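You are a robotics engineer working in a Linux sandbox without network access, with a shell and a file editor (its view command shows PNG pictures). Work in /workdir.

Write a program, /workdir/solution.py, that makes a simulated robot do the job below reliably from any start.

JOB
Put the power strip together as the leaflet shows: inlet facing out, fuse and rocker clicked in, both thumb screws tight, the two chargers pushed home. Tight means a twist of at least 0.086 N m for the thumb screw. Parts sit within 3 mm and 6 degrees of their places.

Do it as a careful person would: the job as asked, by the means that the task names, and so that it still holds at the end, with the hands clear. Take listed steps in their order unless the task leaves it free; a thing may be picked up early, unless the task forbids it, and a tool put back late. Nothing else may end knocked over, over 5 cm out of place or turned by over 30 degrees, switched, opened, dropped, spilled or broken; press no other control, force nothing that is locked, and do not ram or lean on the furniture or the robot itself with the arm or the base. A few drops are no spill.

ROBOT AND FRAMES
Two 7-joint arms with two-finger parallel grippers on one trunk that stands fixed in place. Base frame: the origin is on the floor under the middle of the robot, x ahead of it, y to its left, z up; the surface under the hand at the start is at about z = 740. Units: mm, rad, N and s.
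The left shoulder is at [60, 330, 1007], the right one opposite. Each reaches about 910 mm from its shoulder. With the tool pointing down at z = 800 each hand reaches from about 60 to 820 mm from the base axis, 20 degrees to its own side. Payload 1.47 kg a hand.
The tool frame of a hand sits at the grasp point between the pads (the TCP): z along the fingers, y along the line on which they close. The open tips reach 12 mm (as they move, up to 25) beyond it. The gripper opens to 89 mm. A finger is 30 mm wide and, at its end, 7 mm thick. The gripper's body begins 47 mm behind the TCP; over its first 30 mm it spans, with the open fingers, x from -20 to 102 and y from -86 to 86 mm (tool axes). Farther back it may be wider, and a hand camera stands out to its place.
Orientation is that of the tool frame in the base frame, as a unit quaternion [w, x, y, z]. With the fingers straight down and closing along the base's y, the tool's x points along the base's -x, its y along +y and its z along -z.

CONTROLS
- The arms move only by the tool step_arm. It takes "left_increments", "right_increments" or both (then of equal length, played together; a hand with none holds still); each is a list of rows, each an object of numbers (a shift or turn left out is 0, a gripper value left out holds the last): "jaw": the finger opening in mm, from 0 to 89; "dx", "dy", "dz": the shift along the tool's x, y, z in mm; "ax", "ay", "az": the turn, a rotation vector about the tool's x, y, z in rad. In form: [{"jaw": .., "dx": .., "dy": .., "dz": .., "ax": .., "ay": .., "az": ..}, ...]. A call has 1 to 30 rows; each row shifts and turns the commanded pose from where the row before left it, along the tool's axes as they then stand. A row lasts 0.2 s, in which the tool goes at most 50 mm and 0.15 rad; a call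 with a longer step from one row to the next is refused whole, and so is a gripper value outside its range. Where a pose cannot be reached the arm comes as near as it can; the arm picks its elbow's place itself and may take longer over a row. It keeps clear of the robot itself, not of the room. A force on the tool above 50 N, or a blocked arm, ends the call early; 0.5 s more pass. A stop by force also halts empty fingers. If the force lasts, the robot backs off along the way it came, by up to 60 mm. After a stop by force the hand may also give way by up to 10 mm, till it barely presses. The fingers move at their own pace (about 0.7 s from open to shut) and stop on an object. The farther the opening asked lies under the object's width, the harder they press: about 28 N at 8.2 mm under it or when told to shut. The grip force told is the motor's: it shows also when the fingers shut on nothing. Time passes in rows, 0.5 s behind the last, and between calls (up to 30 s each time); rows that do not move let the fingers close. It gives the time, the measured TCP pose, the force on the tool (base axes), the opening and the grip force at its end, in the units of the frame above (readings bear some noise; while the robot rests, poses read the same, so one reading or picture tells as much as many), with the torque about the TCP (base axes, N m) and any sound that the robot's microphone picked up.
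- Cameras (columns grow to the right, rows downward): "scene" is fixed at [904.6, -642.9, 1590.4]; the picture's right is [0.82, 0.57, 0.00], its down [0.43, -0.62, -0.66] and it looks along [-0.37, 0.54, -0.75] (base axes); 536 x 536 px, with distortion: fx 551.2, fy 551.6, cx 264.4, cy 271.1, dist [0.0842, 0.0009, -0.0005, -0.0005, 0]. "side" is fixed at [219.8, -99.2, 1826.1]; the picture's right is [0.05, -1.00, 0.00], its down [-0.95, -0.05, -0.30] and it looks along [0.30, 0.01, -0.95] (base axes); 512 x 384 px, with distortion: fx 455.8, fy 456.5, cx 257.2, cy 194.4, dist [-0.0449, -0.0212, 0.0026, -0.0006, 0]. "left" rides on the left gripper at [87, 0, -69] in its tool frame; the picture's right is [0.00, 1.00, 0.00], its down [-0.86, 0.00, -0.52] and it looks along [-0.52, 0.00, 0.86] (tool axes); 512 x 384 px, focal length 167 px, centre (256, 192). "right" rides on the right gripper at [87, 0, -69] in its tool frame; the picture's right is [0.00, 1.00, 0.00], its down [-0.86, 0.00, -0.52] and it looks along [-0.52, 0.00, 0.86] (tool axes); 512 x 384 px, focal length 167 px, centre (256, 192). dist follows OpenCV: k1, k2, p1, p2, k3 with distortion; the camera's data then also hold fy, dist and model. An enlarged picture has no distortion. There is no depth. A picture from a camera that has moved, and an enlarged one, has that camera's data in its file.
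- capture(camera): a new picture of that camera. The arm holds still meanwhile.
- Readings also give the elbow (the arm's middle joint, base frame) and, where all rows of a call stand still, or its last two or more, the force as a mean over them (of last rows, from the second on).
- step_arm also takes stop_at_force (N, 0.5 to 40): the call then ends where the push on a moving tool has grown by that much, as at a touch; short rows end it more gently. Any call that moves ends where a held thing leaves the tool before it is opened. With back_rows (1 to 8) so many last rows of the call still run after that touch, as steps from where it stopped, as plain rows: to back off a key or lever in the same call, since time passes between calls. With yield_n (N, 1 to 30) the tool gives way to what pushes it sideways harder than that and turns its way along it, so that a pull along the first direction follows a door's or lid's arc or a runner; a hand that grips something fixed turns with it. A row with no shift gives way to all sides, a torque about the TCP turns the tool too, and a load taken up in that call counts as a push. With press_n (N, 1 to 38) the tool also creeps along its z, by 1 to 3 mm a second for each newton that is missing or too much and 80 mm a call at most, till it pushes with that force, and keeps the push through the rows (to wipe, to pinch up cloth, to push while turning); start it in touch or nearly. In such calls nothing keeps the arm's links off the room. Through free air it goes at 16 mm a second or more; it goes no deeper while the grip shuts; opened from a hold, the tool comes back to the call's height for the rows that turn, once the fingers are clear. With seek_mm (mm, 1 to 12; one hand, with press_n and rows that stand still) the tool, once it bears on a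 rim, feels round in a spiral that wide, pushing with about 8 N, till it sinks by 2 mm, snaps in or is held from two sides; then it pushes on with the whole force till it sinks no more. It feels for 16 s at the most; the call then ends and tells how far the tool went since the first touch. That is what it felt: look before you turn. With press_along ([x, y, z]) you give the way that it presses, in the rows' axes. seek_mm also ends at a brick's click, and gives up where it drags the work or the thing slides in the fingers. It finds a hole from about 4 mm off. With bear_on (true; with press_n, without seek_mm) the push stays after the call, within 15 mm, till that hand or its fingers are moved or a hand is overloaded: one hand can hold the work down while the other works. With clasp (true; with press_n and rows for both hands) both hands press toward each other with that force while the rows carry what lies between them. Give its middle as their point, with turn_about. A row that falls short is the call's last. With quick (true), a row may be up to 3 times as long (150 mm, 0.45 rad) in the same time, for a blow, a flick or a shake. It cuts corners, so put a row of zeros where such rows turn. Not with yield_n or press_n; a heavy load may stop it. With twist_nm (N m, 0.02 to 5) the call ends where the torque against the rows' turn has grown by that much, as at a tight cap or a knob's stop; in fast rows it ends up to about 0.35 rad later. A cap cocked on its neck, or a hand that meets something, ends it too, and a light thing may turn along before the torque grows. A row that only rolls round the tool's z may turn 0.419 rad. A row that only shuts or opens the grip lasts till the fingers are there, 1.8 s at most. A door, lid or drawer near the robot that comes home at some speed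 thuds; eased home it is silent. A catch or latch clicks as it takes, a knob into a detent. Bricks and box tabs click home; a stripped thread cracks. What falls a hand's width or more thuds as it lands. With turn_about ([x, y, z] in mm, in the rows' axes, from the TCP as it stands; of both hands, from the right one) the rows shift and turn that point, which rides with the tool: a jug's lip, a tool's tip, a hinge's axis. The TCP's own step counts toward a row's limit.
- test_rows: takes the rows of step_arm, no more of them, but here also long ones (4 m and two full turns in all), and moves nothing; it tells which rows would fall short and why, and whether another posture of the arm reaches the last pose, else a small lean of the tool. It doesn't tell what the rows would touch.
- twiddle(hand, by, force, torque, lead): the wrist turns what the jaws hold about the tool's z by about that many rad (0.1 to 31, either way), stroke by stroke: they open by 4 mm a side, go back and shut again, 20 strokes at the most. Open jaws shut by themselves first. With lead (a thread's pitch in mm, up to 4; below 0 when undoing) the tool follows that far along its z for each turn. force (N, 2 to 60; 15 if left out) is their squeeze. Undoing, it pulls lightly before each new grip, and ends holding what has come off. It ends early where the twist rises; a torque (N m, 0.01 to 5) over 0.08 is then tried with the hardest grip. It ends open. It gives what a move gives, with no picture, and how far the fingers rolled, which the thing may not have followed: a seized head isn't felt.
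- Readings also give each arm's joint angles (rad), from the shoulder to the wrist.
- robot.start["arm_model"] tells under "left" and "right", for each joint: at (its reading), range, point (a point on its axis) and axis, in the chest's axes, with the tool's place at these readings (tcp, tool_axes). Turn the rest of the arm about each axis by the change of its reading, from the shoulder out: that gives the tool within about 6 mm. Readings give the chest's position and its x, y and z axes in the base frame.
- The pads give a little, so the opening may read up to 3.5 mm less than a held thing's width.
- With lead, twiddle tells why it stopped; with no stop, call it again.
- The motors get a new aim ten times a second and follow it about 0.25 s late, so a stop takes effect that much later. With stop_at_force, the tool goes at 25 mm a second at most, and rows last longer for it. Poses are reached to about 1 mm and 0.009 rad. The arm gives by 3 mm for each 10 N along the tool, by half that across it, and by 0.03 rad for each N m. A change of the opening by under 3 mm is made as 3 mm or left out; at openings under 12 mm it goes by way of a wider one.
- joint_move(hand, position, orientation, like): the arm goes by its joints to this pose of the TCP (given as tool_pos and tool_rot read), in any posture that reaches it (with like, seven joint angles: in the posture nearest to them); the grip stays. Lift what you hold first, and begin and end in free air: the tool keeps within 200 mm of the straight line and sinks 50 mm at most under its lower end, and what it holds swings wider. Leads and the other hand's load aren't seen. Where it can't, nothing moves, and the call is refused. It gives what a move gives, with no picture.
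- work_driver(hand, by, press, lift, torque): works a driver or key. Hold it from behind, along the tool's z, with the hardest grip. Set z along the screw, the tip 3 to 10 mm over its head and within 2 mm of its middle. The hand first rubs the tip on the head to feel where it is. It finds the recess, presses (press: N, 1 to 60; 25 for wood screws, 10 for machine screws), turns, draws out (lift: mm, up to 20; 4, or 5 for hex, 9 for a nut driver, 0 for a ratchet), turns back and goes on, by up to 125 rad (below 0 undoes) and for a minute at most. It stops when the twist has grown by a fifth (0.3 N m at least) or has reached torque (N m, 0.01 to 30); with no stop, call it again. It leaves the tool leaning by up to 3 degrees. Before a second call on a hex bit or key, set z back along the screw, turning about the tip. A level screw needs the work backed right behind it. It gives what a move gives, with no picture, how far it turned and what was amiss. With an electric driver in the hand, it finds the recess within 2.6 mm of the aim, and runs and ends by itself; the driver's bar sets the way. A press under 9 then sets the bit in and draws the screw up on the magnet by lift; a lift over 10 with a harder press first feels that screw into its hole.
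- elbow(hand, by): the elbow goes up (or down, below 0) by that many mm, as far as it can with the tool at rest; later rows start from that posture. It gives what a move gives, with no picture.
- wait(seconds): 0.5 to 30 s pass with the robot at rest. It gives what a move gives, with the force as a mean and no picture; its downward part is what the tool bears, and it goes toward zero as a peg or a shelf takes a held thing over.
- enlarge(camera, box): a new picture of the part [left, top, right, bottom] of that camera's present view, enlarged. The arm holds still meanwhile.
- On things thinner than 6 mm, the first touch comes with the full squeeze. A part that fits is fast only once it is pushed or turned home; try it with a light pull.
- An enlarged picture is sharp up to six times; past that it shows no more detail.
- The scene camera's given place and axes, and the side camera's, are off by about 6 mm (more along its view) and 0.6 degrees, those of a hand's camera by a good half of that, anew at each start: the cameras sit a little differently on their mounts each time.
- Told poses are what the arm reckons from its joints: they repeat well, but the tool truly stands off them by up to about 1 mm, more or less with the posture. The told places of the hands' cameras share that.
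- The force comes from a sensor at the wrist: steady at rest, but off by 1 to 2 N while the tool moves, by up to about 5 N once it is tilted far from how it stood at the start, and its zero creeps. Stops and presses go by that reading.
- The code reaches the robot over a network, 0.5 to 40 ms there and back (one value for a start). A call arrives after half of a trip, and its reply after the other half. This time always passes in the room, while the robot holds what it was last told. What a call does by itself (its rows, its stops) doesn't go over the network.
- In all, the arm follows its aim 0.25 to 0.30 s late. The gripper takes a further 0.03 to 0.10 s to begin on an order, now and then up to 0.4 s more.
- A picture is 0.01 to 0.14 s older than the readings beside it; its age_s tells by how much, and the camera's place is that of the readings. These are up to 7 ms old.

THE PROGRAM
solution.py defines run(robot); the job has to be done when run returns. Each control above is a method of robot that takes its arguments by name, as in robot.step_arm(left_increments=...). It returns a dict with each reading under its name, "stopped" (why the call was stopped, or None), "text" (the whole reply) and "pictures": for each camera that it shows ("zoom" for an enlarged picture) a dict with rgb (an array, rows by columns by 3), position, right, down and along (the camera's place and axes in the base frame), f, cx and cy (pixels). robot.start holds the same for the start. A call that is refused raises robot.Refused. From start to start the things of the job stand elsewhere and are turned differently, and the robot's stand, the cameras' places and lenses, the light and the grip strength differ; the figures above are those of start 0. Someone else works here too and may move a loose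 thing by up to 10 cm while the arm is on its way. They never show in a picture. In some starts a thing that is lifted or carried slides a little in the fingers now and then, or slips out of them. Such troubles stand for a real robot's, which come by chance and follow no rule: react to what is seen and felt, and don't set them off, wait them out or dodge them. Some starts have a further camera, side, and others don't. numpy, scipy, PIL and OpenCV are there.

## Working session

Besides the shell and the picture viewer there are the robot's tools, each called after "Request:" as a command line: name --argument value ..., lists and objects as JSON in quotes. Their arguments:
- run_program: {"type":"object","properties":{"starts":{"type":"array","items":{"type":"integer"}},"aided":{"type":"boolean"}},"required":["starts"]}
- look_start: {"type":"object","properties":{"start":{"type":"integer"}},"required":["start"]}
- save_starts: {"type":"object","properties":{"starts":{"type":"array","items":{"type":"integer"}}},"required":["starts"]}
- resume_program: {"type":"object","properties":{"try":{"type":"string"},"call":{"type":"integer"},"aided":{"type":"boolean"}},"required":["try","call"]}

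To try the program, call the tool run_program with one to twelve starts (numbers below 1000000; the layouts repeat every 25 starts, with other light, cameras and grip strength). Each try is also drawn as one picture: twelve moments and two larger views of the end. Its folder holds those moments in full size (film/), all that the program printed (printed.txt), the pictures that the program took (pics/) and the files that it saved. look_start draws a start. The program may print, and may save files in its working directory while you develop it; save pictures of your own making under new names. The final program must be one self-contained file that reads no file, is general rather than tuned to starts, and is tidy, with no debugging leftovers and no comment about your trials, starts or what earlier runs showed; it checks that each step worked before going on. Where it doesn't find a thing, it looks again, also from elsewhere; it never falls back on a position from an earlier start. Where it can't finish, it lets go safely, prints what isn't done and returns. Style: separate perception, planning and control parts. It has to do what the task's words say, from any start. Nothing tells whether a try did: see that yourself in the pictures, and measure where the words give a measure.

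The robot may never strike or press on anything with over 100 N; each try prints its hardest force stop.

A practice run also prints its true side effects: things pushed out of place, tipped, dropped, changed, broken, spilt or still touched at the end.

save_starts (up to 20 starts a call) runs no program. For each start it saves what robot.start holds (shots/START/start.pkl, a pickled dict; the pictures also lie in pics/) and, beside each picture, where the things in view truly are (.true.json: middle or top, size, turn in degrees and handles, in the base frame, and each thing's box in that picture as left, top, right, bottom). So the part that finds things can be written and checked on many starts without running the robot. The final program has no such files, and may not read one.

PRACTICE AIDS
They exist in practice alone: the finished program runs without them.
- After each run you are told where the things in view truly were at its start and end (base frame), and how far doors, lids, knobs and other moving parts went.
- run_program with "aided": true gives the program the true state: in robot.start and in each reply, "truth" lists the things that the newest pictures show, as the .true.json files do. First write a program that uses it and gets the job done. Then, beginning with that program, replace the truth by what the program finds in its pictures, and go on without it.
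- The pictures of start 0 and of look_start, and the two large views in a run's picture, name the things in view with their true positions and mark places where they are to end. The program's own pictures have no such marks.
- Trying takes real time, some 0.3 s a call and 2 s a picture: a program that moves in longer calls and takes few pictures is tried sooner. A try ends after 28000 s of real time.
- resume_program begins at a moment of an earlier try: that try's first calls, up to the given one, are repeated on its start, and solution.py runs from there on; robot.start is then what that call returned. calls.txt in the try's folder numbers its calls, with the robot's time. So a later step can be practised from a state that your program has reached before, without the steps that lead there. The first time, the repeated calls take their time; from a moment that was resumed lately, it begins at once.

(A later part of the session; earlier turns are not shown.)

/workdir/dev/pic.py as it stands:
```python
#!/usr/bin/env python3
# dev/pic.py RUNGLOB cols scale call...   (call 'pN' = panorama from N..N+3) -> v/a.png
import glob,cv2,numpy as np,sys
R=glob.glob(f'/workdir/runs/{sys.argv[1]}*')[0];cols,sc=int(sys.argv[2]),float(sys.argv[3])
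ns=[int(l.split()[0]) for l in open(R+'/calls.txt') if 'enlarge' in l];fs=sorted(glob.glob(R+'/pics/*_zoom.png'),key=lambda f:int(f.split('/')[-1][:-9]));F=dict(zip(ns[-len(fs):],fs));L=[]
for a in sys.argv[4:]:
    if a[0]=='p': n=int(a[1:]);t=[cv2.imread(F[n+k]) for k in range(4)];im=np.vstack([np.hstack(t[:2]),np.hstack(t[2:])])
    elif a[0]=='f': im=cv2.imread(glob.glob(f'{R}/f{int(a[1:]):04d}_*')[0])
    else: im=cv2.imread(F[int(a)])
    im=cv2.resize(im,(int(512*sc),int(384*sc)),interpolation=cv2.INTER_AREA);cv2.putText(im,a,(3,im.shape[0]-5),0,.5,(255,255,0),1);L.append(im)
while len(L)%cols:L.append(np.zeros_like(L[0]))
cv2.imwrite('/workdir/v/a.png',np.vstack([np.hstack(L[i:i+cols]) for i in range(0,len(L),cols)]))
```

```bash
cd /workdir && for f in runs/*/log.txt; do awk -v f=$f '/^>> cover: (the part slipped|let go)/{p=1; m=$0; prev=last} p&&/STUDIED cover/{print f, m, "|", $0; p=0} {last=$0}' $f; done | cut -c1-190; echo; grep -h "^>> .*slipped" runs/*/log.txt | sort | uniq -c; ls runs | wc -l
```

```text
runs/029_start1513/log.txt >> cover: the part slipped from the fingers |   STUDIED cover s0.88 kept True [730.6  -85.02 756.5 ] -88 0 28s
runs/032_start1550/log.txt >> cover: let go on purpose |   STUDIED cover s0.77 kept True [714.96 -84.43 756.5 ] -91 180 11s
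runs/032_start1550/log.txt >> cover: the part slipped from the fingers |   STUDIED cover s0.77 kept True [ 585.82 -373.5   756.5 ] -26 180 10s
runs/032_start1550/log.txt >> cover: the part slipped from the fingers |   STUDIED cover s0.76 kept True [ 611.06 -407.68  756.5 ] 38 180 10s
runs/032_start1553/log.txt >> cover: the part slipped from the fingers |   STUDIED cover s0.86 kept True [ 554.13 -136.73  756.5 ] -81 0 13s
runs/032_start1553/log.txt >> cover: the part slipped from the fingers |   STUDIED cover s0.85 kept True [ 558.78 -135.92  756.5 ] -84 0 13s
runs/032_start1557/log.txt >> cover: let go on purpose |   STUDIED cover s0.82 kept True [663.47  20.35 786.2 ] -90 38 19s
runs/032_start1558/log.txt >> cover: let go on purpose |   STUDIED cover s0.85 kept True [ 644.5  -170.11  756.5 ] -85 180 17s
runs/032_start1558/log.txt >> cover: the part slipped from the fingers |   STUDIED cover s0.27 kept True [ 535.99 -180.07  773.82] -90 6 17s
runs/032_start1565/log.txt >> cover: the part slipped from the fingers |   STUDIED cover s0.88 kept True [838.03 -21.23 756.5 ] 91 0 13s
runs/032_start1572/log.txt >> cover: let go on purpose |   STUDIED cover s0.72 kept True [ 452.15 -140.17  763.57] -90 165 18s
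runs/032_start1572/log.txt >> cover: the part slipped from the fingers |   STUDIED cover s0.82 kept True [ 557.26 -402.03  756.5 ] 147 180 12s

      9 >> cover: the part slipped from the fingers
      5 >> earth bar: the part slipped from the fingers
      2 >> inlet: the part slipped from the fingers
     11 >> rail: the part slipped from the fingers
      7 >> socket cup: the part slipped from the fingers
      2 >> thumb screw: the part slipped from the fingers
      1 >> yellow charger: the part slipped from the fingers
130
```

```bash
cd /workdir && for s in 1557 1558 1572; do echo "#### $s"; awk '/LETGO 10/{p=1} p' runs/032_start$s/log.txt | grep "^>>\| plan\|TRUE strip cover\|STUDIED\|stopped" | cut -c1-190 | head -42; done
```

```text
#### 1557
>> cover: let go on purpose
  TRUE strip cover [663.  20. 786. -90.  38.]
  STUDIED cover s0.82 kept True [663.47  20.35 786.2 ] -90 38 19s
 plan thumb screw [697.5   83.24 774.54] 29.5s None
== state plan662 call 662 cpu 244
 plan cover [663.47  20.35 786.2 ] 0.8s ('left', 'w', 10.0, 'lean', 7, 45, 'cost', 9.88, False, array([21.78,  7.  , 31.66]))
  TRUE strip cover [663.  19. 846. -90.  38.]
  TRUE strip cover [523.  13. 800. -90.  90.]
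  TRUE strip cover [518.  14. 803. -90.  82.]
  TRUE strip cover [519.  16. 803. -90.  82.]
  #692 t907.3 step l n9 j {'stop_at_force': 3.5} [482.7  24.5 782.7] F [-0.7  1.   0.7] w 7.1 27.8  stopped in row 9 (left hand): force
 plan thumb screw [697.5   83.24 774.54] 24.0s None
== state plan695 call 695 cpu 266
>> cover: no grip on the thumb screw was found
  TRUE strip cover [518.  17. 769. -91.  90.]
  STUDIED thumb screw s0.52 kept True [699.44 329.7  755.93] 166 90 4s
 plan cover [518.24  17.75 768.66] 0.5s ('right', 'w', 10.0, 'lean', 45, 45, 'cost', 13.17, False, array([-21.78,  -7.  ,  31.66]))
  #744 t977.7 step r n10 j {'stop_at_force': 5} [482.3  24.7 812.4] F [-0.6 -0.3 -0.6] w 23.5 0.1  stopped in row 5 (right hand): force
>> cover: the hand met something on its way down
  TRUE strip cover [520.  18. 769. -91.  90.]
  STUDIED cover s0.79 kept True [520.48  17.42 769.  ] 89 90 10s
 plan cover [520.48  17.42 769.  ] 0.6s ('right', 'w', 10.0, 'lean', 60, 30, 'cost', 14.5, False, array([18.63, -7.  , 35.49]))
>> cover: the fingers shut to 0.0 mm, not on the cover
  TRUE strip cover [527.  18. 769. -91.  90.]
  STUDIED cover s0.79 kept True [527.03  17.98 769.  ] -91 90 10s
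 plan cover [527.03  17.98 769.  ] 0.5s ('right', 'w', 10.0, 'lean', 30, 60, 'cost', 14.89, False, array([-27.21,  -7.  ,  26.88]))
  #837 t1090.5 step r n10 j {'stop_at_force': 5} [491.9  25.  816.1] F [-0.5 -0.5 -0.6] w 23.5 0.0  stopped in row 5 (right hand): force
>> cover: the hand met something on its way down
  TRUE strip cover [528.  19. 769. -91.  90.]
  STUDIED cover s0.78 kept True [528.77  19.42 769.  ] -91 90 10s
 plan cover [528.77  19.42 769.  ] 1.4s ('right', 'w', 10.0, 'lean', 45, 45, 'cost', 15.9, False, array([21.78,  7.  , 31.66]))
  #882 t1147.7 step r n10 j {'stop_at_force': 5} [491.7  27.  811.5] F [-0.8 -0.2 -0.8] w 24.5 0.1  stopped in row 5 (right hand): force
>> cover: the hand met something on its way down
  TRUE strip cover [531.  20. 769. -91.  90.]
  STUDIED cover s0.79 kept True [531.    20.16 769.  ] -91 90 10s
 plan cover [531.    20.16 769.  ] 1.0s ('right', 'w', 10.0, 'lean', 45, 45, 'cost', 16.57, False, array([-21.78,  -7.  ,  31.66]))
  #927 t1198.8 step r n10 j {'stop_at_force': 5} [494.9  28.1 813.3] F [-0.4 -0.2 -0.8] w 23.5 0.2  stopped in row 4 (right hand): force
>> cover: the hand met something on its way down
  STUDIED cover s0.80 kept True [531.62  20.94 769.  ] -91 90 9s
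 plan cover [531.62  20.94 769.  ] 1.3s ('right', 'w', 10.0, 'lean', 60, 30, 'cost', 17.08, False, array([18.63,  7.  , 35.49]))
>> cover: the fingers shut to 0.0 mm, not on the cover
  TRUE strip cover [537.  20. 769. -91.  90.]
#### 1558
>> cover: let go on purpose
  TRUE strip cover [ 645. -170.  756.  -85.  180.]
  STUDIED cover s0.85 kept True [ 644.5  -170.11  756.5 ] -85 180 17s
 plan cover [ 644.5  -170.11  756.5 ] 0.6s ('right', 'w', 3.0, 'lean', 15, 75, 'cost', 29.34, False, array([  0.32, 158.5 ,  31.5 ]))
  TRUE strip cover [ 645. -172.  779.  -86.  178.]
  #618 t713.3 join r n0 j  [ 355.4 -308.2 1051. ] F [1.8 0.4 1.5] w 0.0 21.6 dq 2.18 stopped (right hand): the force on the tool passed its limit at 76 N (the readings are from after the sto
>> cover: the part slipped from the fingers
  TRUE strip cover [ -69. -496.   16.   -2.    0.]
  STUDIED cover s0.27 kept True [ 535.99 -180.07  773.82] -90 6 17s
 plan cover [ 535.99 -180.07  773.82] 0.5s ('right', 'w', 58.0, 'lean', 17, 15, 'cost', 2.03, False, array([-0.  ,  0.  , 22.67]))
>> cover: a part isn't where it was
  STUDIED cover s0.13 kept False [ 520.98 -217.69  839.44] -90 89 19s
  STUDIED cover s0.26 kept False [306.57 267.08 785.88] -90 75 9s
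>> cover: the cover wasn't found
  STUDIED cover s0.45 kept True [ 536.29 -173.72  742.55] -90 3 18s
 plan cover [ 536.29 -173.72  742.55] 4.7s None
== state plan1002 call 1002 cpu 349
 plan rocker [ 471.02 -192.62  748.14] 4.6s ('right', 'w', 18.0, 'lean', 15, 15, 'cost', 1.51, False, array([-0.  ,  0.  , 23.44]))
  #1017 t1120.5 step r n9 j {'stop_at_force': 3.5} [ 519.8 -431.   774.4] F [-0.5  0.2  0.6] w 18.0 28.0  stopped in row 9 (right hand): force
 plan cover [ 536.29 -173.72  742.55] 5.0s None
== state plan1020 call 1020 cpu 354
>> cover: no grip on the cover was found
  STUDIED cover s0.54 kept True [ 536.5  -179.25  743.83] -89 179 18s
 plan cover [ 536.5  -179.25  743.83] 5.8s None
== state plan1047 call 1047 cpu 382
>> cover: no grip on the cover was found
  STUDIED cover s0.27 kept False [ 538.18 -188.36  742.49] 89 5 18s
>> cover: the cover wasn't found
  STUDIED cover s0.42 kept True [ 535.57 -182.32  745.47] -90 5 20s
 plan cover [ 535.57 -182.32  745.47] 3.0s None
== state plan1341 call 1341 cpu 512
>> cover: no grip on the cover was found
  STUDIED cover s0.40 kept True [ 536.29 -172.96  742.25] -90 3 19s
 plan cover [ 536.29 -172.96  742.25] 4.1s None
== state plan1356 call 1356 cpu 537
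>> cover: no grip on the cover was found
  STUDIED cover s0.41 kept True [ 536.88 -176.41  742.93] 90 1 18s
 plan cover [ 536.88 -176.41  742.93] 3.0s None
== state plan1371 call 1371 cpu 561
>> cover: no grip on the cover was found
>> Giving up: no grip on the cover was found
>> Not done: cover, rocker, thumb screw, thumb screw, green charger, yellow charger
#### 1572
>> cover: let go on purpose
  TRUE strip cover [ 453. -141.  763.  -90.  165.]
  STUDIED cover s0.72 kept True [ 452.15 -140.17  763.57] -90 165 18s
  STUDIED yellow charger s0.66 kept True [368.   -72.16 757.57] 10 100 13s
 plan cover [ 452.15 -140.17  763.57] 1.0s ('right', 'w', 10.0, 'lean', 15, 60, 'cost', 25.22, False, array([ 3.38, -7.  ,  9.08]))
  TRUE strip cover [ 453. -141.  803.  -90.  165.]
  TRUE strip cover [ 502. -504.  803.  -60.  106.]
  #556 t706.1 step r n9 j {'stop_at_force': 3.5} [ 506.4 -492.5  777.5] F [-0.4  0.8 -0.1] w 7.2 28.2  stopped in row 9 (right hand): force
 plan cover [ 496.39 -506.28  769.  ] 0.9s ('right', 'w', 10.0, 'lean', 45, 45, 'cost', 13.42, False, array([21.78,  7.  , 31.66]))
  STUDIED cover s0.84 kept True [ 459.7  -542.96  756.5 ] -66 180 10s
>> cover: a part isn't where it was
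 plan cover [ 459.52 -542.43  756.54] 1.4s ('right', 'w', 3.0, 'lean', 30, 60, 'cost', 28.87, False, array([   6.62, -158.5 ,   25.05]))
  TRUE strip cover [ 459. -543.  784.  -65.  179.]
  TRUE strip cover [ 522. -425.  808.  -30.  114.]
  TRUE strip cover [ 521. -428.  813.  -30.  124.]
 plan cover [ 526.81 -415.61  769.  ] 0.6s ('right', 'w', 10.0, 'lean', 45, 45, 'cost', 13.34, False, array([21.78, -7.  , 31.66]))
  TRUE strip cover [ 533. -409.  756.  -30.  180.]
  STUDIED cover s0.84 kept True [ 532.23 -408.1   756.5 ] -30 180 9s
 plan cover [ 532.58 -408.25  756.21] 0.5s ('right', 'w', 3.0, 'lean', 30, 60, 'cost', 28.95, False, array([  6.62, 158.5 ,  25.05]))
  TRUE strip cover [ 534. -408.  782.  -30.  179.]
  TRUE strip cover [ 553. -417.  802. -150.  107.]
  TRUE strip cover [ 559. -427.  817. -150.  116.]
 plan cover [ 553.02 -414.58  769.  ] 1.1s ('right', 'w', 10.0, 'lean', 45, 45, 'cost', 13.41, False, array([21.78,  7.  , 31.66]))
  TRUE strip cover [ 543. -401.  756. -150.  180.]
  STUDIED cover s0.82 kept True [ 542.46 -400.37  756.5 ] -150 180 13s
 plan cover [ 542.56 -400.36  756.38] 0.5s ('right', 'w', 3.0, 'lean', 30, 60, 'cost', 28.85, False, array([   6.62, -158.5 ,   25.05]))
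  TRUE strip cover [ 542. -401.  783. -150.  179.]
  TRUE strip cover [ 527. -417.  798.  -30.   91.]
  TRUE strip cover [ 523. -425.  810.  -30.  107.]
 plan cover [ 526.9 -415.9  769. ] 1.1s ('right', 'w', 10.0, 'lean', 45, 45, 'cost', 13.34, False, array([21.78, -7.  , 31.66]))
  TRUE strip cover [ 540. -399.  756.  -30.  180.]
  STUDIED cover s0.83 kept True [ 539.46 -397.98  756.5 ] -30 180 16s
 plan cover [ 539.51 -397.96  756.28] 1.1s ('right', 'w', 3.0, 'lean', 30, 60, 'cost', 28.95, False, array([  6.62, 158.5 ,  25.05]))
  TRUE strip cover [ 540. -398.  782.  -30.  179.]
  TRUE strip cover [ 557. -424.  807. -150.  107.]
  TRUE strip cover [ 558. -425.  818. -150.  107.]
 plan cover [ 553.13 -415.64  769.  ] 1.1s ('right', 'w', 10.0, 'lean', 45, 45, 'cost', 13.41, False, array([21.78,  7.  , 31.66]))
  TRUE strip cover [ 543. -400.  756. -152.  180.]
  STUDIED cover s0.81 kept True [ 542.11 -399.1   756.5 ] -152 180 13s
>> cover: a part isn't where it was
 plan cover [ 541.43 -399.25  756.5 ] 0.7s ('right', 'w', 3.0, 'lean', 30, 60, 'cost', 29.15, False, array([  6.62, 158.5 ,  25.05]))
  TRUE strip cover [ 542. -400.  783. -152.  179.]
```

```bash
cd /workdir && grep -h " plan cover" runs/0[0-2]*/log.txt runs/03[01]*/log.txt | grep -o "'w', [0-9.]*" | sort | uniq -c; sed -n 985,1400p runs/032_start1565/log.txt | grep -v "^ *fit\|enlarge\|capture\|ident#" | cut -c1-170 | head -190
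```

```text
     10 'w', 10.0
     91 'w', 58.0
  #833 t1032.8 step r n3 j {'press_n': 8, 'press_along': [-0.19, -0.14, 0.97]} [684.  -53.1 825.6] F [-0.4 -0.3  6.6] w 0.0 21.6 
  pressed 7 high 1.6
  #834 t1034.0 step r n3 j {'press_n': 14, 'press_along': [-0.2, -0.15, 0.97]} [684.  -53.4 825.4] F [-0.5  0.1 13. ] w 0.0 21.9 
  pressed 13 high 1.4
  #835 t1035.1 step r n3 j {'press_n': 19, 'press_along': [-0.21, -0.15, 0.97]} [684.3 -53.3 825.3] F [-1.5 -0.4 18.5] w 0.0 22.2 
  pressed 18 high 1.3
  #836 t1036.3 step r n3 j {'press_n': 24, 'press_along': [-0.21, -0.16, 0.97]} [683.9 -53.3 825. ] F [-0.8 -0.9 24.3] w 0.0 21.9 
  pressed 24 high 1.0
  #837 t1037.4 step r n3 j {'press_n': 29, 'press_along': [-0.22, -0.16, 0.96]} [684.  -53.4 824.8] F [-2.2 -1.1 28.8] w 0.0 21.8 
  pressed 29 high 0.8
  #838 t1038.5 step r n3 j {'press_n': 34, 'press_along': [-0.22, -0.16, 0.96]} [683.5 -53.9 823.6] F [-1.8 -1.4 33.6] w 0.0 21.9  heard: snap
  pressed 34 high -0.4
  #839 t1040.2 step r n5 j  [676.  -57.2 837.4] F [ 0.4  0.1 -0.1] w 0.0 20.1 
  #840 t1042.4 step r n5 j89.0  [676.3 -56.4 837.9] F [ 0.   0.  -0.1] w 88.8 0.1 
== state 12 call 840 cpu 272
STEP 12 thumb screw
 plan thumb screw [656.65 180.89 757.17] 8.5s ('left', 'w', 24.0, 'lean', 0, 0, 'cost', 10.26, False, array([-6.  ,  0.  , 19.29]))
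 plan thumb screw [753.49 -43.76 748.83] 2.9s ('right', 'w', 18.0, 'lean', 15, 15, 'cost', 9.63, False, array([-5.2 ,  0.  , 21.64]))
  #841 t1052.4 join r n0 j  [753.2 -43.7 831. ] F [-0.2  0.3 -0.3] w 88.8 0.1 dq 0.01
  TRUE switch block [684. -54. 772.  90.   0.]
  TRUE red rocker [684. -54. 793.  90.   0.]
  #843 t1054.4 step r n4 j32.0  [753.1 -43.6 831.1] F [-0.1  0.  -0.1] w 31.9 0.1 
  #844 t1055.1 step r n1 j  [753.1 -43.6 831.1] F [ 0.   0.  -0.2] w 31.9 0.1 
  #845 t1058.1 step r n12 j {'stop_at_force': 5} [753.2 -43.9 771.4] F [-0.1 -0.1 -0.2] w 31.9 0.0 
  #846 t1059.4 step r n3 j0.0  [753.3 -43.9 771.4] F [ 0.1 -0.1 -0.2] w 17.9 27.7 
  #847 t1061.1 step r n5 j  [753.  -44.5 806.8] F [ 0.   0.1 -0.5] w 17.9 27.7 
  TRUE thumb screw [ 754.  -44.  785. -131.   90.]
  #849 t1062.4 join r n0 j  [752.6 -43.3 845.7] F [ 0.2  0.  -0.2] w 17.9 28.1 dq 0.01
  #850 t1064.5 join r n0 j  [561.9 -22.  841.7] F [ 0.3  0.1 -0.2] w 17.9 27.8 dq 0.02
  #851 t1065.4 join r n0 j  [563.  -21.6 801.6] F [-0.2  0.  -0.8] w 17.9 28.4 dq 0.03
  TRUE thumb screw [564. -22. 779.  32.  90.]
  #853 t1067.1 step r n5 j {'stop_at_force': 5} [562.9 -22.2 778.8] F [ 0.2 -0.1 -0.3] w 17.9 27.4 
  #854 t1069.6 step r n9 j {'stop_at_force': 3.5} [563.5 -21.5 771.4] F [0.1 0.  0.1] w 17.9 28.1  stopped in row 9 (right hand): force
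  #855 t1070.8 step r n2 j27.9  [563.1 -21.8 771.3] F [ 0.2 -0.2 -0.2] w 27.7 0.1 
  #856 t1072.3 step r n5 j  [562.8 -22.2 816.4] F [ 0.1  0.  -0.2] w 27.7 0.1 
  #857 t1074.2 step r n4 j89.0  [562.8 -22.2 816.3] F [ 0.2  0.  -0.2] w 88.8 0.1 
 plan thumb screw [563.89 -21.74 748.88] 2.5s ('left', 'w', 18.0, 'lean', 0, 90, 'cost', 5.39, True, array([-17.  ,   0.  ,  18.96]))
  #858 t1078.1 join r n0 j  [ 507.  -337.9  966.2] F [ 0.3  0.  -0.4] w 88.8 0.1 dq 0.12
  #859 t1079.9 join r n0 j  [ 289.8 -469.7 1020. ] F [ 0.2  0.1 -0.2] w 88.8 0.1 dq 0.01
  #860 t1082.3 join l n0 j  [509.4 329.4 971.6] F [ 0.6 -0.1  0.6] w 88.5 0.0 dq 0.01
  #861 t1084.5 join l n0 j  [548.6 -13.7 817.9] F [0.2 0.2 0.7] w 88.5 0.1 dq 0.03
  TRUE thumb screw [ 563.  -24.  749. -120.   90.]
  #864 t1086.8 step l n4 j32.0  [549.4 -13.2 817.8] F [0.5 0.1 0.6] w 31.6 0.0 
  #865 t1087.6 step l n1 j  [548.  -13.6 817.9] F [0.6 0.3 0.7] w 31.6 0.0 
  #866 t1090.1 step l n10 j {'stop_at_force': 5} [548.1 -14.1 767.6] F [0.4 0.  0.6] w 31.6 0.2 
  #867 t1092.2 step l n12 j {'stop_at_force': 3} [548.4 -14.4 764.6] F [0.4 0.1 1.2] w 31.6 0.1  stopped in row 8 (left hand): force
  #868 t1093.0 step l n1 j  [548.4 -14.1 766.9] F [0.4 0.2 0.3] w 31.6 0.1 
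  #869 t1094.3 step l n3 j0.0  [548.4 -14.  767. ] F [0.5 0.1 0.6] w 17.1 28.2 
  #870 t1095.7 step l n4 j  [547.8 -13.7 797.3] F [0.7 0.2 0.3] w 17.1 27.7 
  TRUE thumb screw [ 563.  -23.  779. -120.   90.]
  #872 t1096.9 join l n0 j  [487.5 -13.1 827.5] F [1.  0.3 0.5] w 17.1 28.5 dq 0.01
  #873 t1100.8 join l n0 j  [536.3  63.4 787. ] F [ 0.7 -0.1  0.8] w 17.1 28.1 dq 0.03
  #874 t1104.6 join l n0 j  [606.   -8.3 875.4] F [0.8 0.  0.5] w 17.1 27.9 dq 0.01
  #875 t1105.6 join l n0 j  [665.7  -7.8 845.6] F [0.9 0.  0.9] w 17.1 28.0 dq 0.00
  TRUE thumb screw [683.  -3. 828. 180.   0.]
  #878 t1107.3 step l n4 j {'stop_at_force': 5} [666.5  -8.3 826.3] F [ 1.1 -0.1  1.1] w 17.1 27.6 
  TRUE thumb screw [684.  -4. 809. 179.   0.]
  #880 t1110.4 step l n13 j {'stop_at_force': 3.5} [666.8  -8.  813.6] F [ 1.4 -0.5  1. ] w 17.1 27.8  stopped in row 12 (left hand): force
  high -0.78
  #881 t1111.6 step l n2 j22.1  [666.8  -8.  813.6] F [ 0.6 -0.1  0.8] w 22.1 0.0 
  #882 t1113.1 step l n5 j  [665.6  -7.8 859. ] F [ 1.1 -0.1  0.7] w 22.1 0.1 
  #883 t1115.1 step l n4 j89.0  [665.7  -8.2 859. ] F [ 1.  -0.3  0.7] w 88.8 0.1 
  TRUE thumb screw [684.  -3. 796. 179.   0.]
  misfit [-0.54  1.25  3.37  0.01]
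  #886 t1116.6 join l n0 j  [605.6  -8.  888.2] F [ 1.1 -0.3  0.7] w 88.8 0.0 dq 0.02
  #887 t1119.1 join l n0 j  [615.4  74.6 860. ] F [ 1.  -0.1  1.1] w 88.8 0.0 dq 0.00
  #888 t1121.6 join l n0 j  [623.4  -2.9 900.9] F [0.4 0.  0.7] w 88.8 0.2 dq 0.02
  #889 t1122.9 join l n0 j  [683.   -2.4 871.4] F [ 0.7 -0.1  0.4] w 88.8 0.0 dq 0.03
  misfit [0.81 0.54 4.91 0.02]
  #892 t1125.1 step l n4 j34.0  [682.7  -3.3 871. ] F [0.6 0.  0.7] w 33.9 0.0 
  #893 t1127.7 step l n10 j {'stop_at_force': 5} [684.1  -1.4 824.1] F [0.6 0.  0.1] w 33.9 0.1 
  #894 t1185.8 twid l n0 j {'by': 16, 'force': 15, 'torque': 0.12, 'lead': 0.7} [684.4  -3.8 822.1] F [0.7 0.3 0.4] w 27.7 0.0  fingers rolled: 16.005 strokes: 7
  TRUE copper earth bar [ 690. -170.  761.  -90.   48.]
  TRUE brass contact rail [ 694. -170.  763.  -90.    0.]
  TRUE mains inlet [685.  14. 765. -90.   0.]
  TRUE switch block [684. -55. 772.  90.   0.]
  TRUE socket cup [ 685. -193.  771.  -90.    0.]
  TRUE socket cup [ 685. -147.  771.  -90.    0.]
  TRUE socket cup [ 684. -101.  771.  -90.    0.]
  TRUE socket cup [ 685. -239.  771.  -90.    0.]
  TRUE strip cover [ 684. -131.  775.  -90.    0.]
  TRUE cartridge fuse [685. -27. 766. -90.  19.]
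  TRUE red rocker [684. -55. 793.  90.   0.]
  TRUE thumb screw [684.  -5. 794. -18.   0.]
  misfit [2.28 0.21 1.48 0.08]
  #897 t1187.0 step l n1 j {'stop_at_force': 5} [683.9  -0.1 821.7] F [ 0.8 -0.1  0.8] w 27.7 0.0 
  #898 t1244.9 twid l n0 j {'by': 16, 'force': 15, 'torque': 0.12, 'lead': 0.7} [685.1  -3.3 819.8] F [0.5 0.4 0.5] w 27.7 0.0  fingers rolled: 16.005 strokes: 7
  TRUE socket cup [ 685. -192.  771.  -90.    0.]
  TRUE socket cup [ 684. -100.  771.  -90.    0.]
  TRUE socket cup [ 684. -239.  771.  -90.    0.]
  TRUE strip cover [ 684. -130.  775.  -90.    0.]
  TRUE thumb screw [684.  -4. 793. 145.   0.]
  misfit [2.96 0.35 0.6  0.54]
>> thumb screw: the thumb screw isn't seen to stand in its hole
  #901 t1247.0 step l n5 j  [685.   -3.9 864.8] F [0.8 0.3 0.4] w 27.7 0.0 
  #902 t1248.7 step l n4 j89.0  [685.   -3.8 864.8] F [0.4 0.  0.8] w 88.8 0.0 
  #903 t1251.4 join l n0 j  [611.2  -3.2 986.8] F [0.4 0.  0.5] w 88.8 0.1 dq 0.02
  #916 t1257.2 join l n0 j  [683.5  -0.5 906.7] F [0.6 0.1 1. ] w 88.8 0.0 dq 0.04
  #918 t1260.1 join l n0 j  [674.1   3.6 905.7] F [1.  0.1 0.7] w 88.8 0.1 dq 0.01
  #920 t1262.9 join l n0 j  [670.9   1.1 905.5] F [0.7 0.1 0.6] w 88.8 0.0 dq 0.02
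  STUDIED thumb screw s0.85 kept True [684.19  -3.4  792.68] 75 0 10s
== state 12b call 921 cpu 299
STEP 12 thumb screw
 plan thumb screw [684.19  -3.4  792.68] 5.7s ('left', 'w', 18.0, 'lean', 15, 15, 'cost', 3.14, True, array([12.55,  0.  , 26.36]))
  #922 t1277.1 join l n0 j  [689.1  -3.4 871.2] F [ 0.9 -0.1  0.3] w 88.8 0.1 dq 0.00
  #925 t1279.3 step l n4 j32.0  [689.1  -3.4 871.3] F [0.9 0.  0.5] w 31.6 0.1 
  #926 t1280.1 step l n1 j  [689.2  -3.4 871.3] F [ 1.  -0.1  0.6] w 31.6 0.1 
  #927 t1282.6 step l n10 j {'stop_at_force': 5} [689.1  -3.6 821.8] F [0.9 0.  0.4] w 31.6 0.1 
  #928 t1284.8 step l n12 j {'stop_at_force': 3} [690.1  -3.8 819.6] F [ 0.6 -0.2  1.2] w 31.6 0.1  stopped in row 8 (left hand): force
  #929 t1285.5 step l n1 j  [689.7  -3.4 821.9] F [0.7 0.  0.7] w 31.6 0.1 
  #930 t1286.9 step l n3 j0.0  [689.7  -3.4 821.6] F [0.6 0.  0.7] w 17.9 28.3 
  #931 t1288.5 step l n5 j  [689.8  -3.3 856.7] F [ 1.2  0.  -3.3] w 18.5 27.8 
  TRUE copper earth bar [ 690. -163.  776.  -90.   51.]
  TRUE brass contact rail [ 675. -163.  778.  -90.    7.]
  TRUE brass contact rail [ 694. -163.  777.  -90.    7.]
  TRUE mains inlet [684.  19. 802. -90.   7.]
  TRUE switch block [684. -50. 801.  90.   7.]
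  TRUE socket cup [ 685. -187.  783.  -90.    7.]
  TRUE socket cup [ 685. -141.  788.  -90.    7.]
  TRUE socket cup [684. -96. 794. -90.   7.]
  TRUE socket cup [ 685. -233.  777.  -90.    7.]
  TRUE strip cover [ 685. -126.  795.  -90.    7.]
  TRUE cartridge fuse [685. -22. 798. -90.  25.]
  TRUE red rocker [684. -52. 822.  90.   7.]
  TRUE thumb screw [685.  -3. 827. 144.   7.]
>> thumb screw: the thumb screw isn't made out between the fingers
  FORGET thumb screw [684.  -3. 828.] assemble
  #933 t1290.2 step l n4 j  [689.8  -3.3 887.3] F [ 0.7  0.4 -3.1] w 18.8 27.8 
  #934 t1292.3 join l n0 j  [567.1 -38.9 829.8] F [ 0.9 -0.2 -1.9] w 17.6 27.2 dq 0.01
  #935 t1293.8 step l n30 j {'stop_at_force': 3.5} [566.9 -38.8 824.2] F [ 1.   0.1 -0.8] w 17.6 27.4  stopped in row 5 (left hand): force
  #936 t1295.7 step l n2 j29.6  [565.1 -40.2 825.4] F [ 1.  -0.1  0.4] w 29.1 0.1 
  #937 t1297.3 step l n5 j  [565.1 -40.2 868.6] F [0.6 0.2 0.1] w 29.1 0.0 
  #938 t1299.0 step l n4 j89.0  [565.4 -40.5 869.8] F [ 0.8 -0.1  0.8] w 88.8 0.0 
  #939 t1303.0 join l n0 j  [616.4  -3.  987.6] F [ 0.7 -0.1  0.6] w 88.8 0.0 dq 0.01
  TRUE copper earth bar [ 639. -185.  765.  -64.   56.]
  TRUE brass contact rail [ 625. -192.  768.  -64.    6.]
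  TRUE brass contact rail [ 643. -183.  766.  -64.    6.]
  TRUE mains inlet [553. -24. 764. -64.   6.]
  TRUE switch block [584. -84. 773. 116.   6.]
  TRUE socket cup [ 645. -207.  776.  -64.    6.]
  TRUE socket cup [ 625. -166.  774.  -64.    6.]
  TRUE socket cup [ 604. -125.  773.  -64.    6.]
  TRUE socket cup [ 666. -248.  777.  -64.    6.]
  TRUE strip cover [ 618. -152.  779.  -64.    6.]
  TRUE cartridge fuse [571. -60. 766. -65.  18.]
  TRUE red rocker [585. -82. 794. 116.   6.]
  TRUE thumb screw [563. -38. 791. 139.   6.]
== state 12c call 950 cpu 305
STEP 12 thumb screw
  #951 t1307.1 join l n0 j  [492.8 -38.1 987.4] F [ 0.6 -0.2  0.4] w 88.8 0.1 dq 0.01
  #964 t1313.1 join l n0 j  [656.6 185.  870.1] F [1.8 0.1 0.5] w 88.8 0.0 dq 0.02
  #966 t1315.9 join l n0 j  [659.3 182.5 870.3] F [ 1.2 -0.2  0.8] w 88.8 0.0 dq 0.01
  #968 t1318.8 join l n0 j  [656.2 179.9 870.5] F [ 1.  -0.2  0.9] w 88.8 0.1 dq 0.03
  STUDIED thumb screw s0.53 kept True [656.18 181.44 756.26] 6 90 5s
  #970 t1329.0 join l n0 j  [562.8 -34.  915.3] F [0.5 0.1 0.3] w 88.8 0.0 dq 0.03
  #972 t1331.9 join l n0 j  [566.2 -35.7 915.3] F [0.7 0.1 0.5] w 88.8 0.0 dq 0.04
  #974 t1334.8 join l n0 j  [562.9 -38.8 915. ] F [0.6 0.3 0.5] w 88.8 0.1 dq 0.05
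  STUDIED thumb screw s0.68 kept True [562.81 -36.91 791.68] 165 6 7s
 plan thumb screw [656.18 181.44 756.26] 5.9s ('left', 'w', 24.0, 'lean', 0, 0, 'cost', 10.51, False, array([-6.  ,  0.  , 19.29]))
 plan thumb screw [562.81 -36.91 791.68] 1.3s ('right', 'w', 18.0, 'lean', 6, 0, 'cost', 2.35, True, array([ 0.  ,  0.  , 23.46]))
  #976 t1348.1 join l n0 j  [ 513.8  313.8 1030. ] F [0.6 0.4 0.4] w 88.8 0.0 dq 0.09
  #977 t1349.8 join l n0 j  [ 289.5  469.8 1019.7] F [1.  0.3 0.5] w 88.8 0.2 dq 0.02
  #978 t1352.0 join r n0 j  [ 496.6 -335.4 1001.9] F [ 0.4  0.1 -0.2] w 88.8 0.0 dq 0.02
  #979 t1353.5 join r n0 j  [564.2 -35.6 864.9] F [ 0.9  0.3 -0.4] w 88.8 0.1 dq 0.02
  #982 t1356.3 step r n4 j32.0  [564.2 -34.9 865.6] F [ 0.2  0.  -0.3] w 31.6 0.0 
  #983 t1357.0 step r n1 j  [565.1 -36.5 865.2] F [ 0.2  0.1 -0.2] w 31.6 0.1 
  #984 t1359.8 step r n11 j {'stop_at_force': 5} [564.7 -36.2 814.8] F [0.4 0.  1.1] w 31.6 0.4 
  #985 t1361.1 step r n3 j0.0  [565.1 -36.1 815. ] F [0.9 0.  2.5] w 17.9 28.2 
  #986 t1362.5 step r n4 j  [564.2 -36.1 843.7] F [ 0.4  0.2 -4.5] w 18.5 28.0 
  TRUE copper earth bar [ 638. -181.  775.  -63.   57.]
  TRUE brass contact rail [ 625. -188.  778.  -63.    8.]
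  TRUE brass contact rail [ 642. -179.  776.  -63.    8.]
  TRUE mains inlet [550. -21. 794. -63.   8.]
  TRUE switch block [582. -81. 795. 118.   8.]
  TRUE socket cup [ 646. -204.  784.  -63.    8.]
  TRUE socket cup [ 624. -163.  787.  -63.    8.]
  TRUE socket cup [ 603. -122.  790.  -63.    8.]
  TRUE socket cup [ 667. -244.  780.  -63.    8.]
  TRUE strip cover [ 618. -149.  793.  -63.    8.]
  TRUE cartridge fuse [568. -57. 791. -65.  24.]
  TRUE red rocker [585. -82. 816. 117.   8.]
  TRUE thumb screw [562. -38. 819. 139.   8.]
  #988 t1365.7 join r n0 j  [682.    0.3 853.1] F [ 0.3  0.2 -2.8] w 17.9 27.7 dq 0.03
  TRUE copper earth bar [ 690. -160.  776.  -89.   55.]
  TRUE brass contact rail [ 675. -161.  779.  -89.    7.]
  TRUE brass contact rail [ 694. -160.  777.  -89.    7.]
  TRUE mains inlet [682.  22. 801. -89.   7.]
  TRUE switch block [684. -47. 800.  91.   7.]
  TRUE socket cup [ 686. -184.  783.  -89.    7.]
  TRUE socket cup [ 685. -138.  788.  -89.    7.]
```

```bash
cd /workdir && grep -n "TRUE copper\|^STEP\|^>>\|misfit\|LETGO" runs/032_start1565/log.txt | sed -n 1,95p | cut -c1-100 | paste - - | column -t -s$'\t'
```

```text
bash: column: command not found
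```

```bash
cd /workdir && cat src/45_gauge.py
```

```text
@dataclass
class Misfit:
    """How far a part is off its seat: along the strip, across it, upward at its higher end, and by what angle."""
    seat: Seat
    along: float
    across: float
    high: float
    angle: float

    def entered(self):
        return (np.hypot(self.along, self.across) < 2.8 and self.high < self.seat.standoff + 2.8
                and self.angle < 12 * DEG)

    def home(self):
        return np.hypot(self.along, self.across) < 2.6 and self.high < 2.3 and self.angle < 5 * DEG


def nearest_twin(kind, pose, like):
    return max(pose @ kind.twins, key=lambda twin: (twin[:3, :3] * like[:3, :3]).sum())


def expected_pose(scene, seat):
    return scene.of_kind(BASE)[0].pose @ seat.pose


def misfit_of(scene, thing, seat):
    home = expected_pose(scene, seat)
    twin = nearest_twin(thing.kind, home, thing.pose)
    shift, angles = np.split(offset(thing.pose, twin), 2)
    along, across, high = shift @ turn(heading(home[:3, 0]) * Z)
    return Misfit(seat, along, across, high + abs(thing.pose[2, 0] - twin[2, 0]) * thing.kind.shape.high[0],
                  length(np.cross(angles, home[:3, 2]) if thing.kind.symmetry == ROUND else angles))


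def locate_seat(scene, camera, seat, held=None, margin=60):
    """Measures where a seat is, by the base around it or, once that is on, by the cover."""
    base = scene.of_kind(BASE)[0]
    guide = next((thing for thing in scene.things if thing.seat is COVER_SEAT), base)
    on_base = np.eye(4) if guide is base else COVER_SEAT.pose
    picture = scene.close_up(camera, carry(base.pose @ seat.pose, seat.kind.shape.corners), margin,
                             [guide, held and held.thing])
    if held:
        picture.obstacles.append((held.thing.kind.shape, picture.tool @ held.pose, 1.0))
    level = resting(BASE, turn(heading(base.pose[:3, 0]) * Z), base.position, TABLE) @ on_base
    shape, doubt = guide.kind.shape, covariance_of((1.5, 1.5, 0.4), (0.1, 0.1, 0.25))
    estimate = plainest(0.03, fit(picture, shape, level, Estimate(level, doubt)),
                        best_fit(picture, shape, [level], 3, doubt))
    if estimate.edges > 0.4:
        base.pose = estimate.pose @ inverse(on_base)
        for thing in scene.things:
            thing.pose = base.pose @ thing.seat.pose if thing.seated else thing.pose
    return base.pose @ seat.pose


def fit_in_seat(picture, seat, home, last_pose):
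    """Fits a part as down in its seat, if maybe tipped over, as standing straight but higher, and as lying anyhow."""
    shape, raised = seat.kind.shape, [shifted(home, up * Z) for up in np.arange(0, seat.standoff + 8, 2)]
    down = best_fit(picture, shape, [home], 1, covariance_of((0.7, 0.7, 0.1), (0.1, 0.1, 2)))
    if seat.kind in (BAR, RAIL):
        tipped = [swung(raised[1], way * roll * DEG * home[:3, 0], carry(raised[1], (shape.low[2] + 1.5) * Z))
                  for way in (1, -1) for roll in (30, 50, 70, 90)]
        down = plainest(0.03, down, best_fit(picture, shape, tipped, 2, covariance_of(0.7, 2.5), keep=4))
    return plainest(0.06, down, best_fit(picture, shape, raised, 0.3, covariance_of((0.3, 0.3, 1), (0.1, 0.1, 2))),
                    best_fit(picture, shape, [*raised, last_pose], 1.5, covariance_of(0.7, 2.5), keep=4))


def inspect_seat(scene, camera, thing, seat):
    """Measures how a part lies in its seat. Gives None if it isn't made out there."""
    if not camera.faces(thing.position):
        return None
    home = locate_seat(scene, camera, seat, margin=18 if seat.finish == "clip" else 60)
    picture = scene.close_up(camera, carry(home, seat.kind.shape.corners), 14, [thing])
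    estimate = fit_in_seat(picture, seat, nearest_twin(seat.kind, home, thing.pose), thing.pose)
    if not estimate.plausible or estimate.seen < 0.25:
        return None
    thing.pose, thing.score = estimate.pose, estimate.score
    return misfit_of(scene, thing, seat)


def fit_held(picture, shape, pose):
    """Fits a part between the fingers: as it is thought to sit, or slid and turned, a large part by more."""
    def turned(angles, sag=0):
        return [shifted(swung(pose, way * angle * DEG * axes[:, 1], tips), sag * down)
                for angle in angles for way in (1, -1) if angle or way > 0]

    axes, tips = picture.tool[:3, :3], carry(picture.tool, 18 * Z)
    down, both = axes[2, 1] * axes[:, 1] - Z, np.kron(np.eye(2), axes)
    firm, loose = (both @ covariance_of(*doubts) @ both.T
                   for doubts in (((0.6, 0.5, 0.2), (0.5, 0.15, 0.7)), ((1, 0.5, 1), (1, 2, 0.7))))
    slides = [turned((0, 2, 5, 10, 16, 24))]
    if shape.radius > 30:
        slides.append(turned((0, 5, 10, 16, 24), 15) + turned(range(32, 90, 8)))
    return plainest(0.06, best_fit(picture, shape, [pose], 1.5, firm, axes.T[:2]),
                    *(best_fit(picture, shape, poses, 8, loose, axes.T[::2]) for poses in slides))


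def measure_held(scene, camera, held):
    """Measures how a part sits between the fingers. Tells whether it is there, as far as it can show at all."""
    kind = held.thing.kind
    picture = scene.close_up(camera, carry(camera.arm.pose @ held.pose, kind.shape.corners), 8, [held.thing])
    estimate = fit_held(picture, kind.shape, picture.tool @ held.pose)
    hidden = picture.hidden(carry(picture.tool @ held.pose, kind.shape.points[::5]), picture.obstacles).mean() > 0.55
    seen = estimate.edges > (0.8 if hidden else 0.45) and estimate.colour > 0.15
    if seen:
        before, held.pose = held.pose, inverse(picture.tool) @ estimate.pose
        if kind.symmetry == ROUND:
            held.pose[:3, :3] = turn(aligning(before[:3, 2], held.pose[:3, 2])) @ before[:3, :3]
    return seen or hidden
```

```bash
cd /workdir && grep -n "TRUE copper\|^STEP\|^>>\|misfit\|LETGO" runs/032_start1565/log.txt | sed -n 1,85p | cut -c1-100 | tr -s ' ' | paste - - - ; echo; echo screw misfits; for f in runs/0[23]*/log.txt; do awk '/^STEP 1[23]/{p=1} /^STEP 14/{p=0} p&&/misfit \[/{print}' $f; done | tr -d '[]' | awk '{d=sqrt($2*$2+$3*$3); h[int(d*2)/2]++} END{for(k in h) print k, h[k]}' | sort -n
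```

```text
111:STEP 0 earth bar	128: TRUE copper earth bar [675. 190. 800. -90. 0.]	131: TRUE copper earth bar [ 684. -166. 823. -90. 0.]
133: TRUE copper earth bar [ 684. -166. 824. -90. 0.]	136: TRUE copper earth bar [ 685. -168. 803. -90. 0.]	144: TRUE copper earth bar [ 685. -169. 762. -90. 0.]
148: misfit [0.9 0.04 0.11 0.09]	150:STEP 1 rail	182: misfit [-0.12 -0.08 -0.02 0.04]
184:STEP 2 rail	194:>> rail: the part slipped from the fingers	223:STEP 2 rail
224: misfit None	231: misfit [1.37 0.15 0.04 0.2 ]	235: misfit [-0.82 -0.24 -0. 0.09]
266: misfit [-0.14 -0.33 0.05 0.04]	268:STEP 3 fuse	323: TRUE copper earth bar [ 685. -168. 762. -90. 0.]
329: misfit [-0.18 0.38 5.28 0.11]	343: misfit [0.25 0.4 4.75 0.14]	370: misfit [-0.12 0.15 5.34 0.25]
385:STEP 4 switch block	402:LETGO 4 [-8.04 8.73 0.11]	405:>> switch block: let go on purpose
430:STEP 4 switch block	524: misfit [-0.42 -0.45 0.02 0.11]	526:STEP 5 inlet
558: misfit [ 0.09 0.28 -0.01 0.02]	560:STEP 6 socket cup	595: misfit [-0.18 0.08 -0.68 0.5 ]
597:STEP 7 socket cup	615:LETGO 7 [17.9 -9.34 -0.03]	618:>> socket cup: let go on purpose
624: TRUE copper earth bar [ 690. -168. 762. -90. 45.]	645:STEP 7 socket cup	673: misfit [ 0.53 0.38 -0.13 0.1 ]
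675:STEP 8 socket cup	692:LETGO 8 [-13.76 -23.06 0.03]	695:>> socket cup: let go on purpose
719:STEP 8 socket cup	722: misfit [ 0.01 -0.69 -0. 0.4 ]	725: misfit [-1.07 0.42 0.01 0.36]
728: misfit [ 0.23 -0.35 0.03 0.65]	731: misfit [ 0.29 -0.04 -0.02 0.21]	778: misfit [ 0.2 0.25 -0.15 0.21]
780:STEP 9 socket cup	834: misfit [ 0.5 0.2 -0.32 0.41]	836:STEP 10 cover
846:>> cover: the part slipped from the fingers	869:STEP 10 cover	872: misfit [-0.49 -0.31 -0.15 0.58]
875: misfit [-0.87 0.14 -0.09 0.24]	876: misfit None	880: misfit [-0.42 -0.11 -0.13 0.64]
883: misfit [-0.84 0.79 -0.1 0.16]	886: misfit [-1.97 0.85 -0.11 0.16]	889: misfit [-1.11 0.4 -0.04 0.14]
949: misfit [-0.21 -0.63 0.08 0.33]	951:STEP 11 rocker	979: misfit [-0.21 -1.15 3.73 4.16]
1000:STEP 12 thumb screw	1059: misfit [-0.54 1.25 3.37 0.01]	1066: misfit [0.81 0.54 4.91 0.02]
1070: TRUE copper earth bar [ 690. -170. 761. -90. 48.]	1084: misfit [2.28 0.21 1.48 0.08]	1094: misfit [2.96 0.35 0.6 0.54]
1095:>> thumb screw: the thumb screw isn't seen to stand in its hole	1115:STEP 12 thumb screw	1127: TRUE copper earth bar [ 690. -163. 776. -90. 51.]
1141:>> thumb screw: the thumb screw isn't made out between the fingers	1150: TRUE copper earth bar [ 639. -185. 765. -64. 56.]	1171:STEP 12 thumb screw
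1208: TRUE copper earth bar [ 638. -181. 775. -63. 57.]	1223: TRUE copper earth bar [ 690. -160. 776. -89. 55.]	1238: TRUE copper earth bar [ 690. -159. 776. -89. 52.]
1255: TRUE copper earth bar [ 691. -160. 779. -91. 45.]	1270: TRUE copper earth bar [ 690. -159. 778. -90. 49.]	1282:>> thumb screw: the thumb screw can't be set down as it sits in the fingers
1291: TRUE copper earth bar [ 653. -159. 762. -59. 48.]	1319:STEP 12 thumb screw	1369: TRUE copper earth bar [ 652. -154. 774. -59. 47.]
1384:>> thumb screw: the part slipped from the fingers	1390: TRUE copper earth bar [517. 30. 755. 160. 53.]	1428:STEP 12 thumb screw
1441: TRUE copper earth bar [522. 28. 775. 160. 51.]		

screw misfits
0 233
0.5 207
1 40
1.5 4
2 1
2.5 1
```

```bash
cd /workdir && grep -n "fit" runs/032_start1565/log.txt | awk -F: '$1>1040 && $1<1096' | cut -c1-200; ls runs/032_start1565/f0{88,89,90}*; python3 dev/pic.py '032*1565' 3 0.9 f891 f896 f900 f890 f895 f899
```

```text
1046:  fit#876 held thumb screw e0.87 c1.00 seen0.71 d [ 0.14 -0.03 -0.12] [0.   0.09 0.05] at [683.55  -2.57 827.71] 0.87/0.87
1047:  fit#877 locate cover e0.96 c0.93 seen0.04 d [ 0.07 -0.14 -0.18] [ 0.01  0.02 -0.29] at [ 684.19 -129.06  775.32] 0.96/0.96
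1050:  fit#879 held thumb screw e0.85 c1.00 seen0.72 d [ 0.06 -0.02 -0.06] [0.   0.02 0.09] at [684.51  -3.26 808.76] 0.85/0.85
1057:  fit#884 locate cover e0.79 c0.99 seen0.14 d [-1.27 -0.2   1.11] [0.15 0.02 0.03] at [ 682.91 -129.25  776.61] 0.79/0.79
1058:  fit#885 inspect thumb screw e0.77 c1.00 seen1.00 d [1.25 0.54 3.36] [-0.01  0.01  0.01] at [684.1   -2.76 796.81] 0.28/0.77/0.78
1059:  misfit [-0.54  1.25  3.37  0.01]
1064:  fit#890 locate cover e0.77 c0.98 seen0.28 d [ 1.21  1.58 -0.54] [-0.08 -0.01  0.18] at [ 684.11 -127.6   774.96] 0.77/0.76
1065:  fit#891 inspect thumb screw e0.86 c1.00 seen1.00 d [ 0.54 -0.81  4.91] [ 0.02  0.   -0.  ] at [684.2   -2.38 796.19] 0.59/0.86/0.88
1066:  misfit [0.81 0.54 4.91 0.02]
1082:  fit#895 locate cover e0.90 c0.81 seen0.15 d [ 0.1   1.03 -0.2 ] [ 0.17 -0.01 -0.08] at [ 684.22 -126.61  775.3 ] 0.90/0.88
1083:  fit#896 inspect thumb screw e0.86 c1.00 seen0.94 d [ 0.22 -2.28  1.48] [0.08 0.03 0.04] at [684.16  -2.94 793.65] 0.65/0.86/0.89
1084:  misfit [2.28 0.21 1.48 0.08]
1092:  fit#899 locate cover e0.81 c0.80 seen0.17 d [-0.12  0.5  -0.36] [ 0.02 -0.01 -0.13] at [ 684.1  -126.03  775.14] 0.81/0.82
1093:  fit#900 inspect thumb screw e0.83 c1.00 seen0.94 d [ 0.35 -2.96  0.58] [0.46 0.28 0.  ] at [684.46  -3.   792.25] 0.27/0.28/0.83
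1094:  misfit [2.96 0.35 0.6  0.54]
runs/032_start1565/f0884_locate.jpg
runs/032_start1565/f0885_inspect.jpg
runs/032_start1565/f0890_locate.jpg
runs/032_start1565/f0891_inspect.jpg
runs/032_start1565/f0895_locate.jpg
runs/032_start1565/f0896_inspect.jpg
runs/032_start1565/f0899_locate.jpg
runs/032_start1565/f0900_inspect.jpg
runs/032_start1565/f0908_rescan.jpg
runs/032_start1565/f0909_rescan.jpg
```

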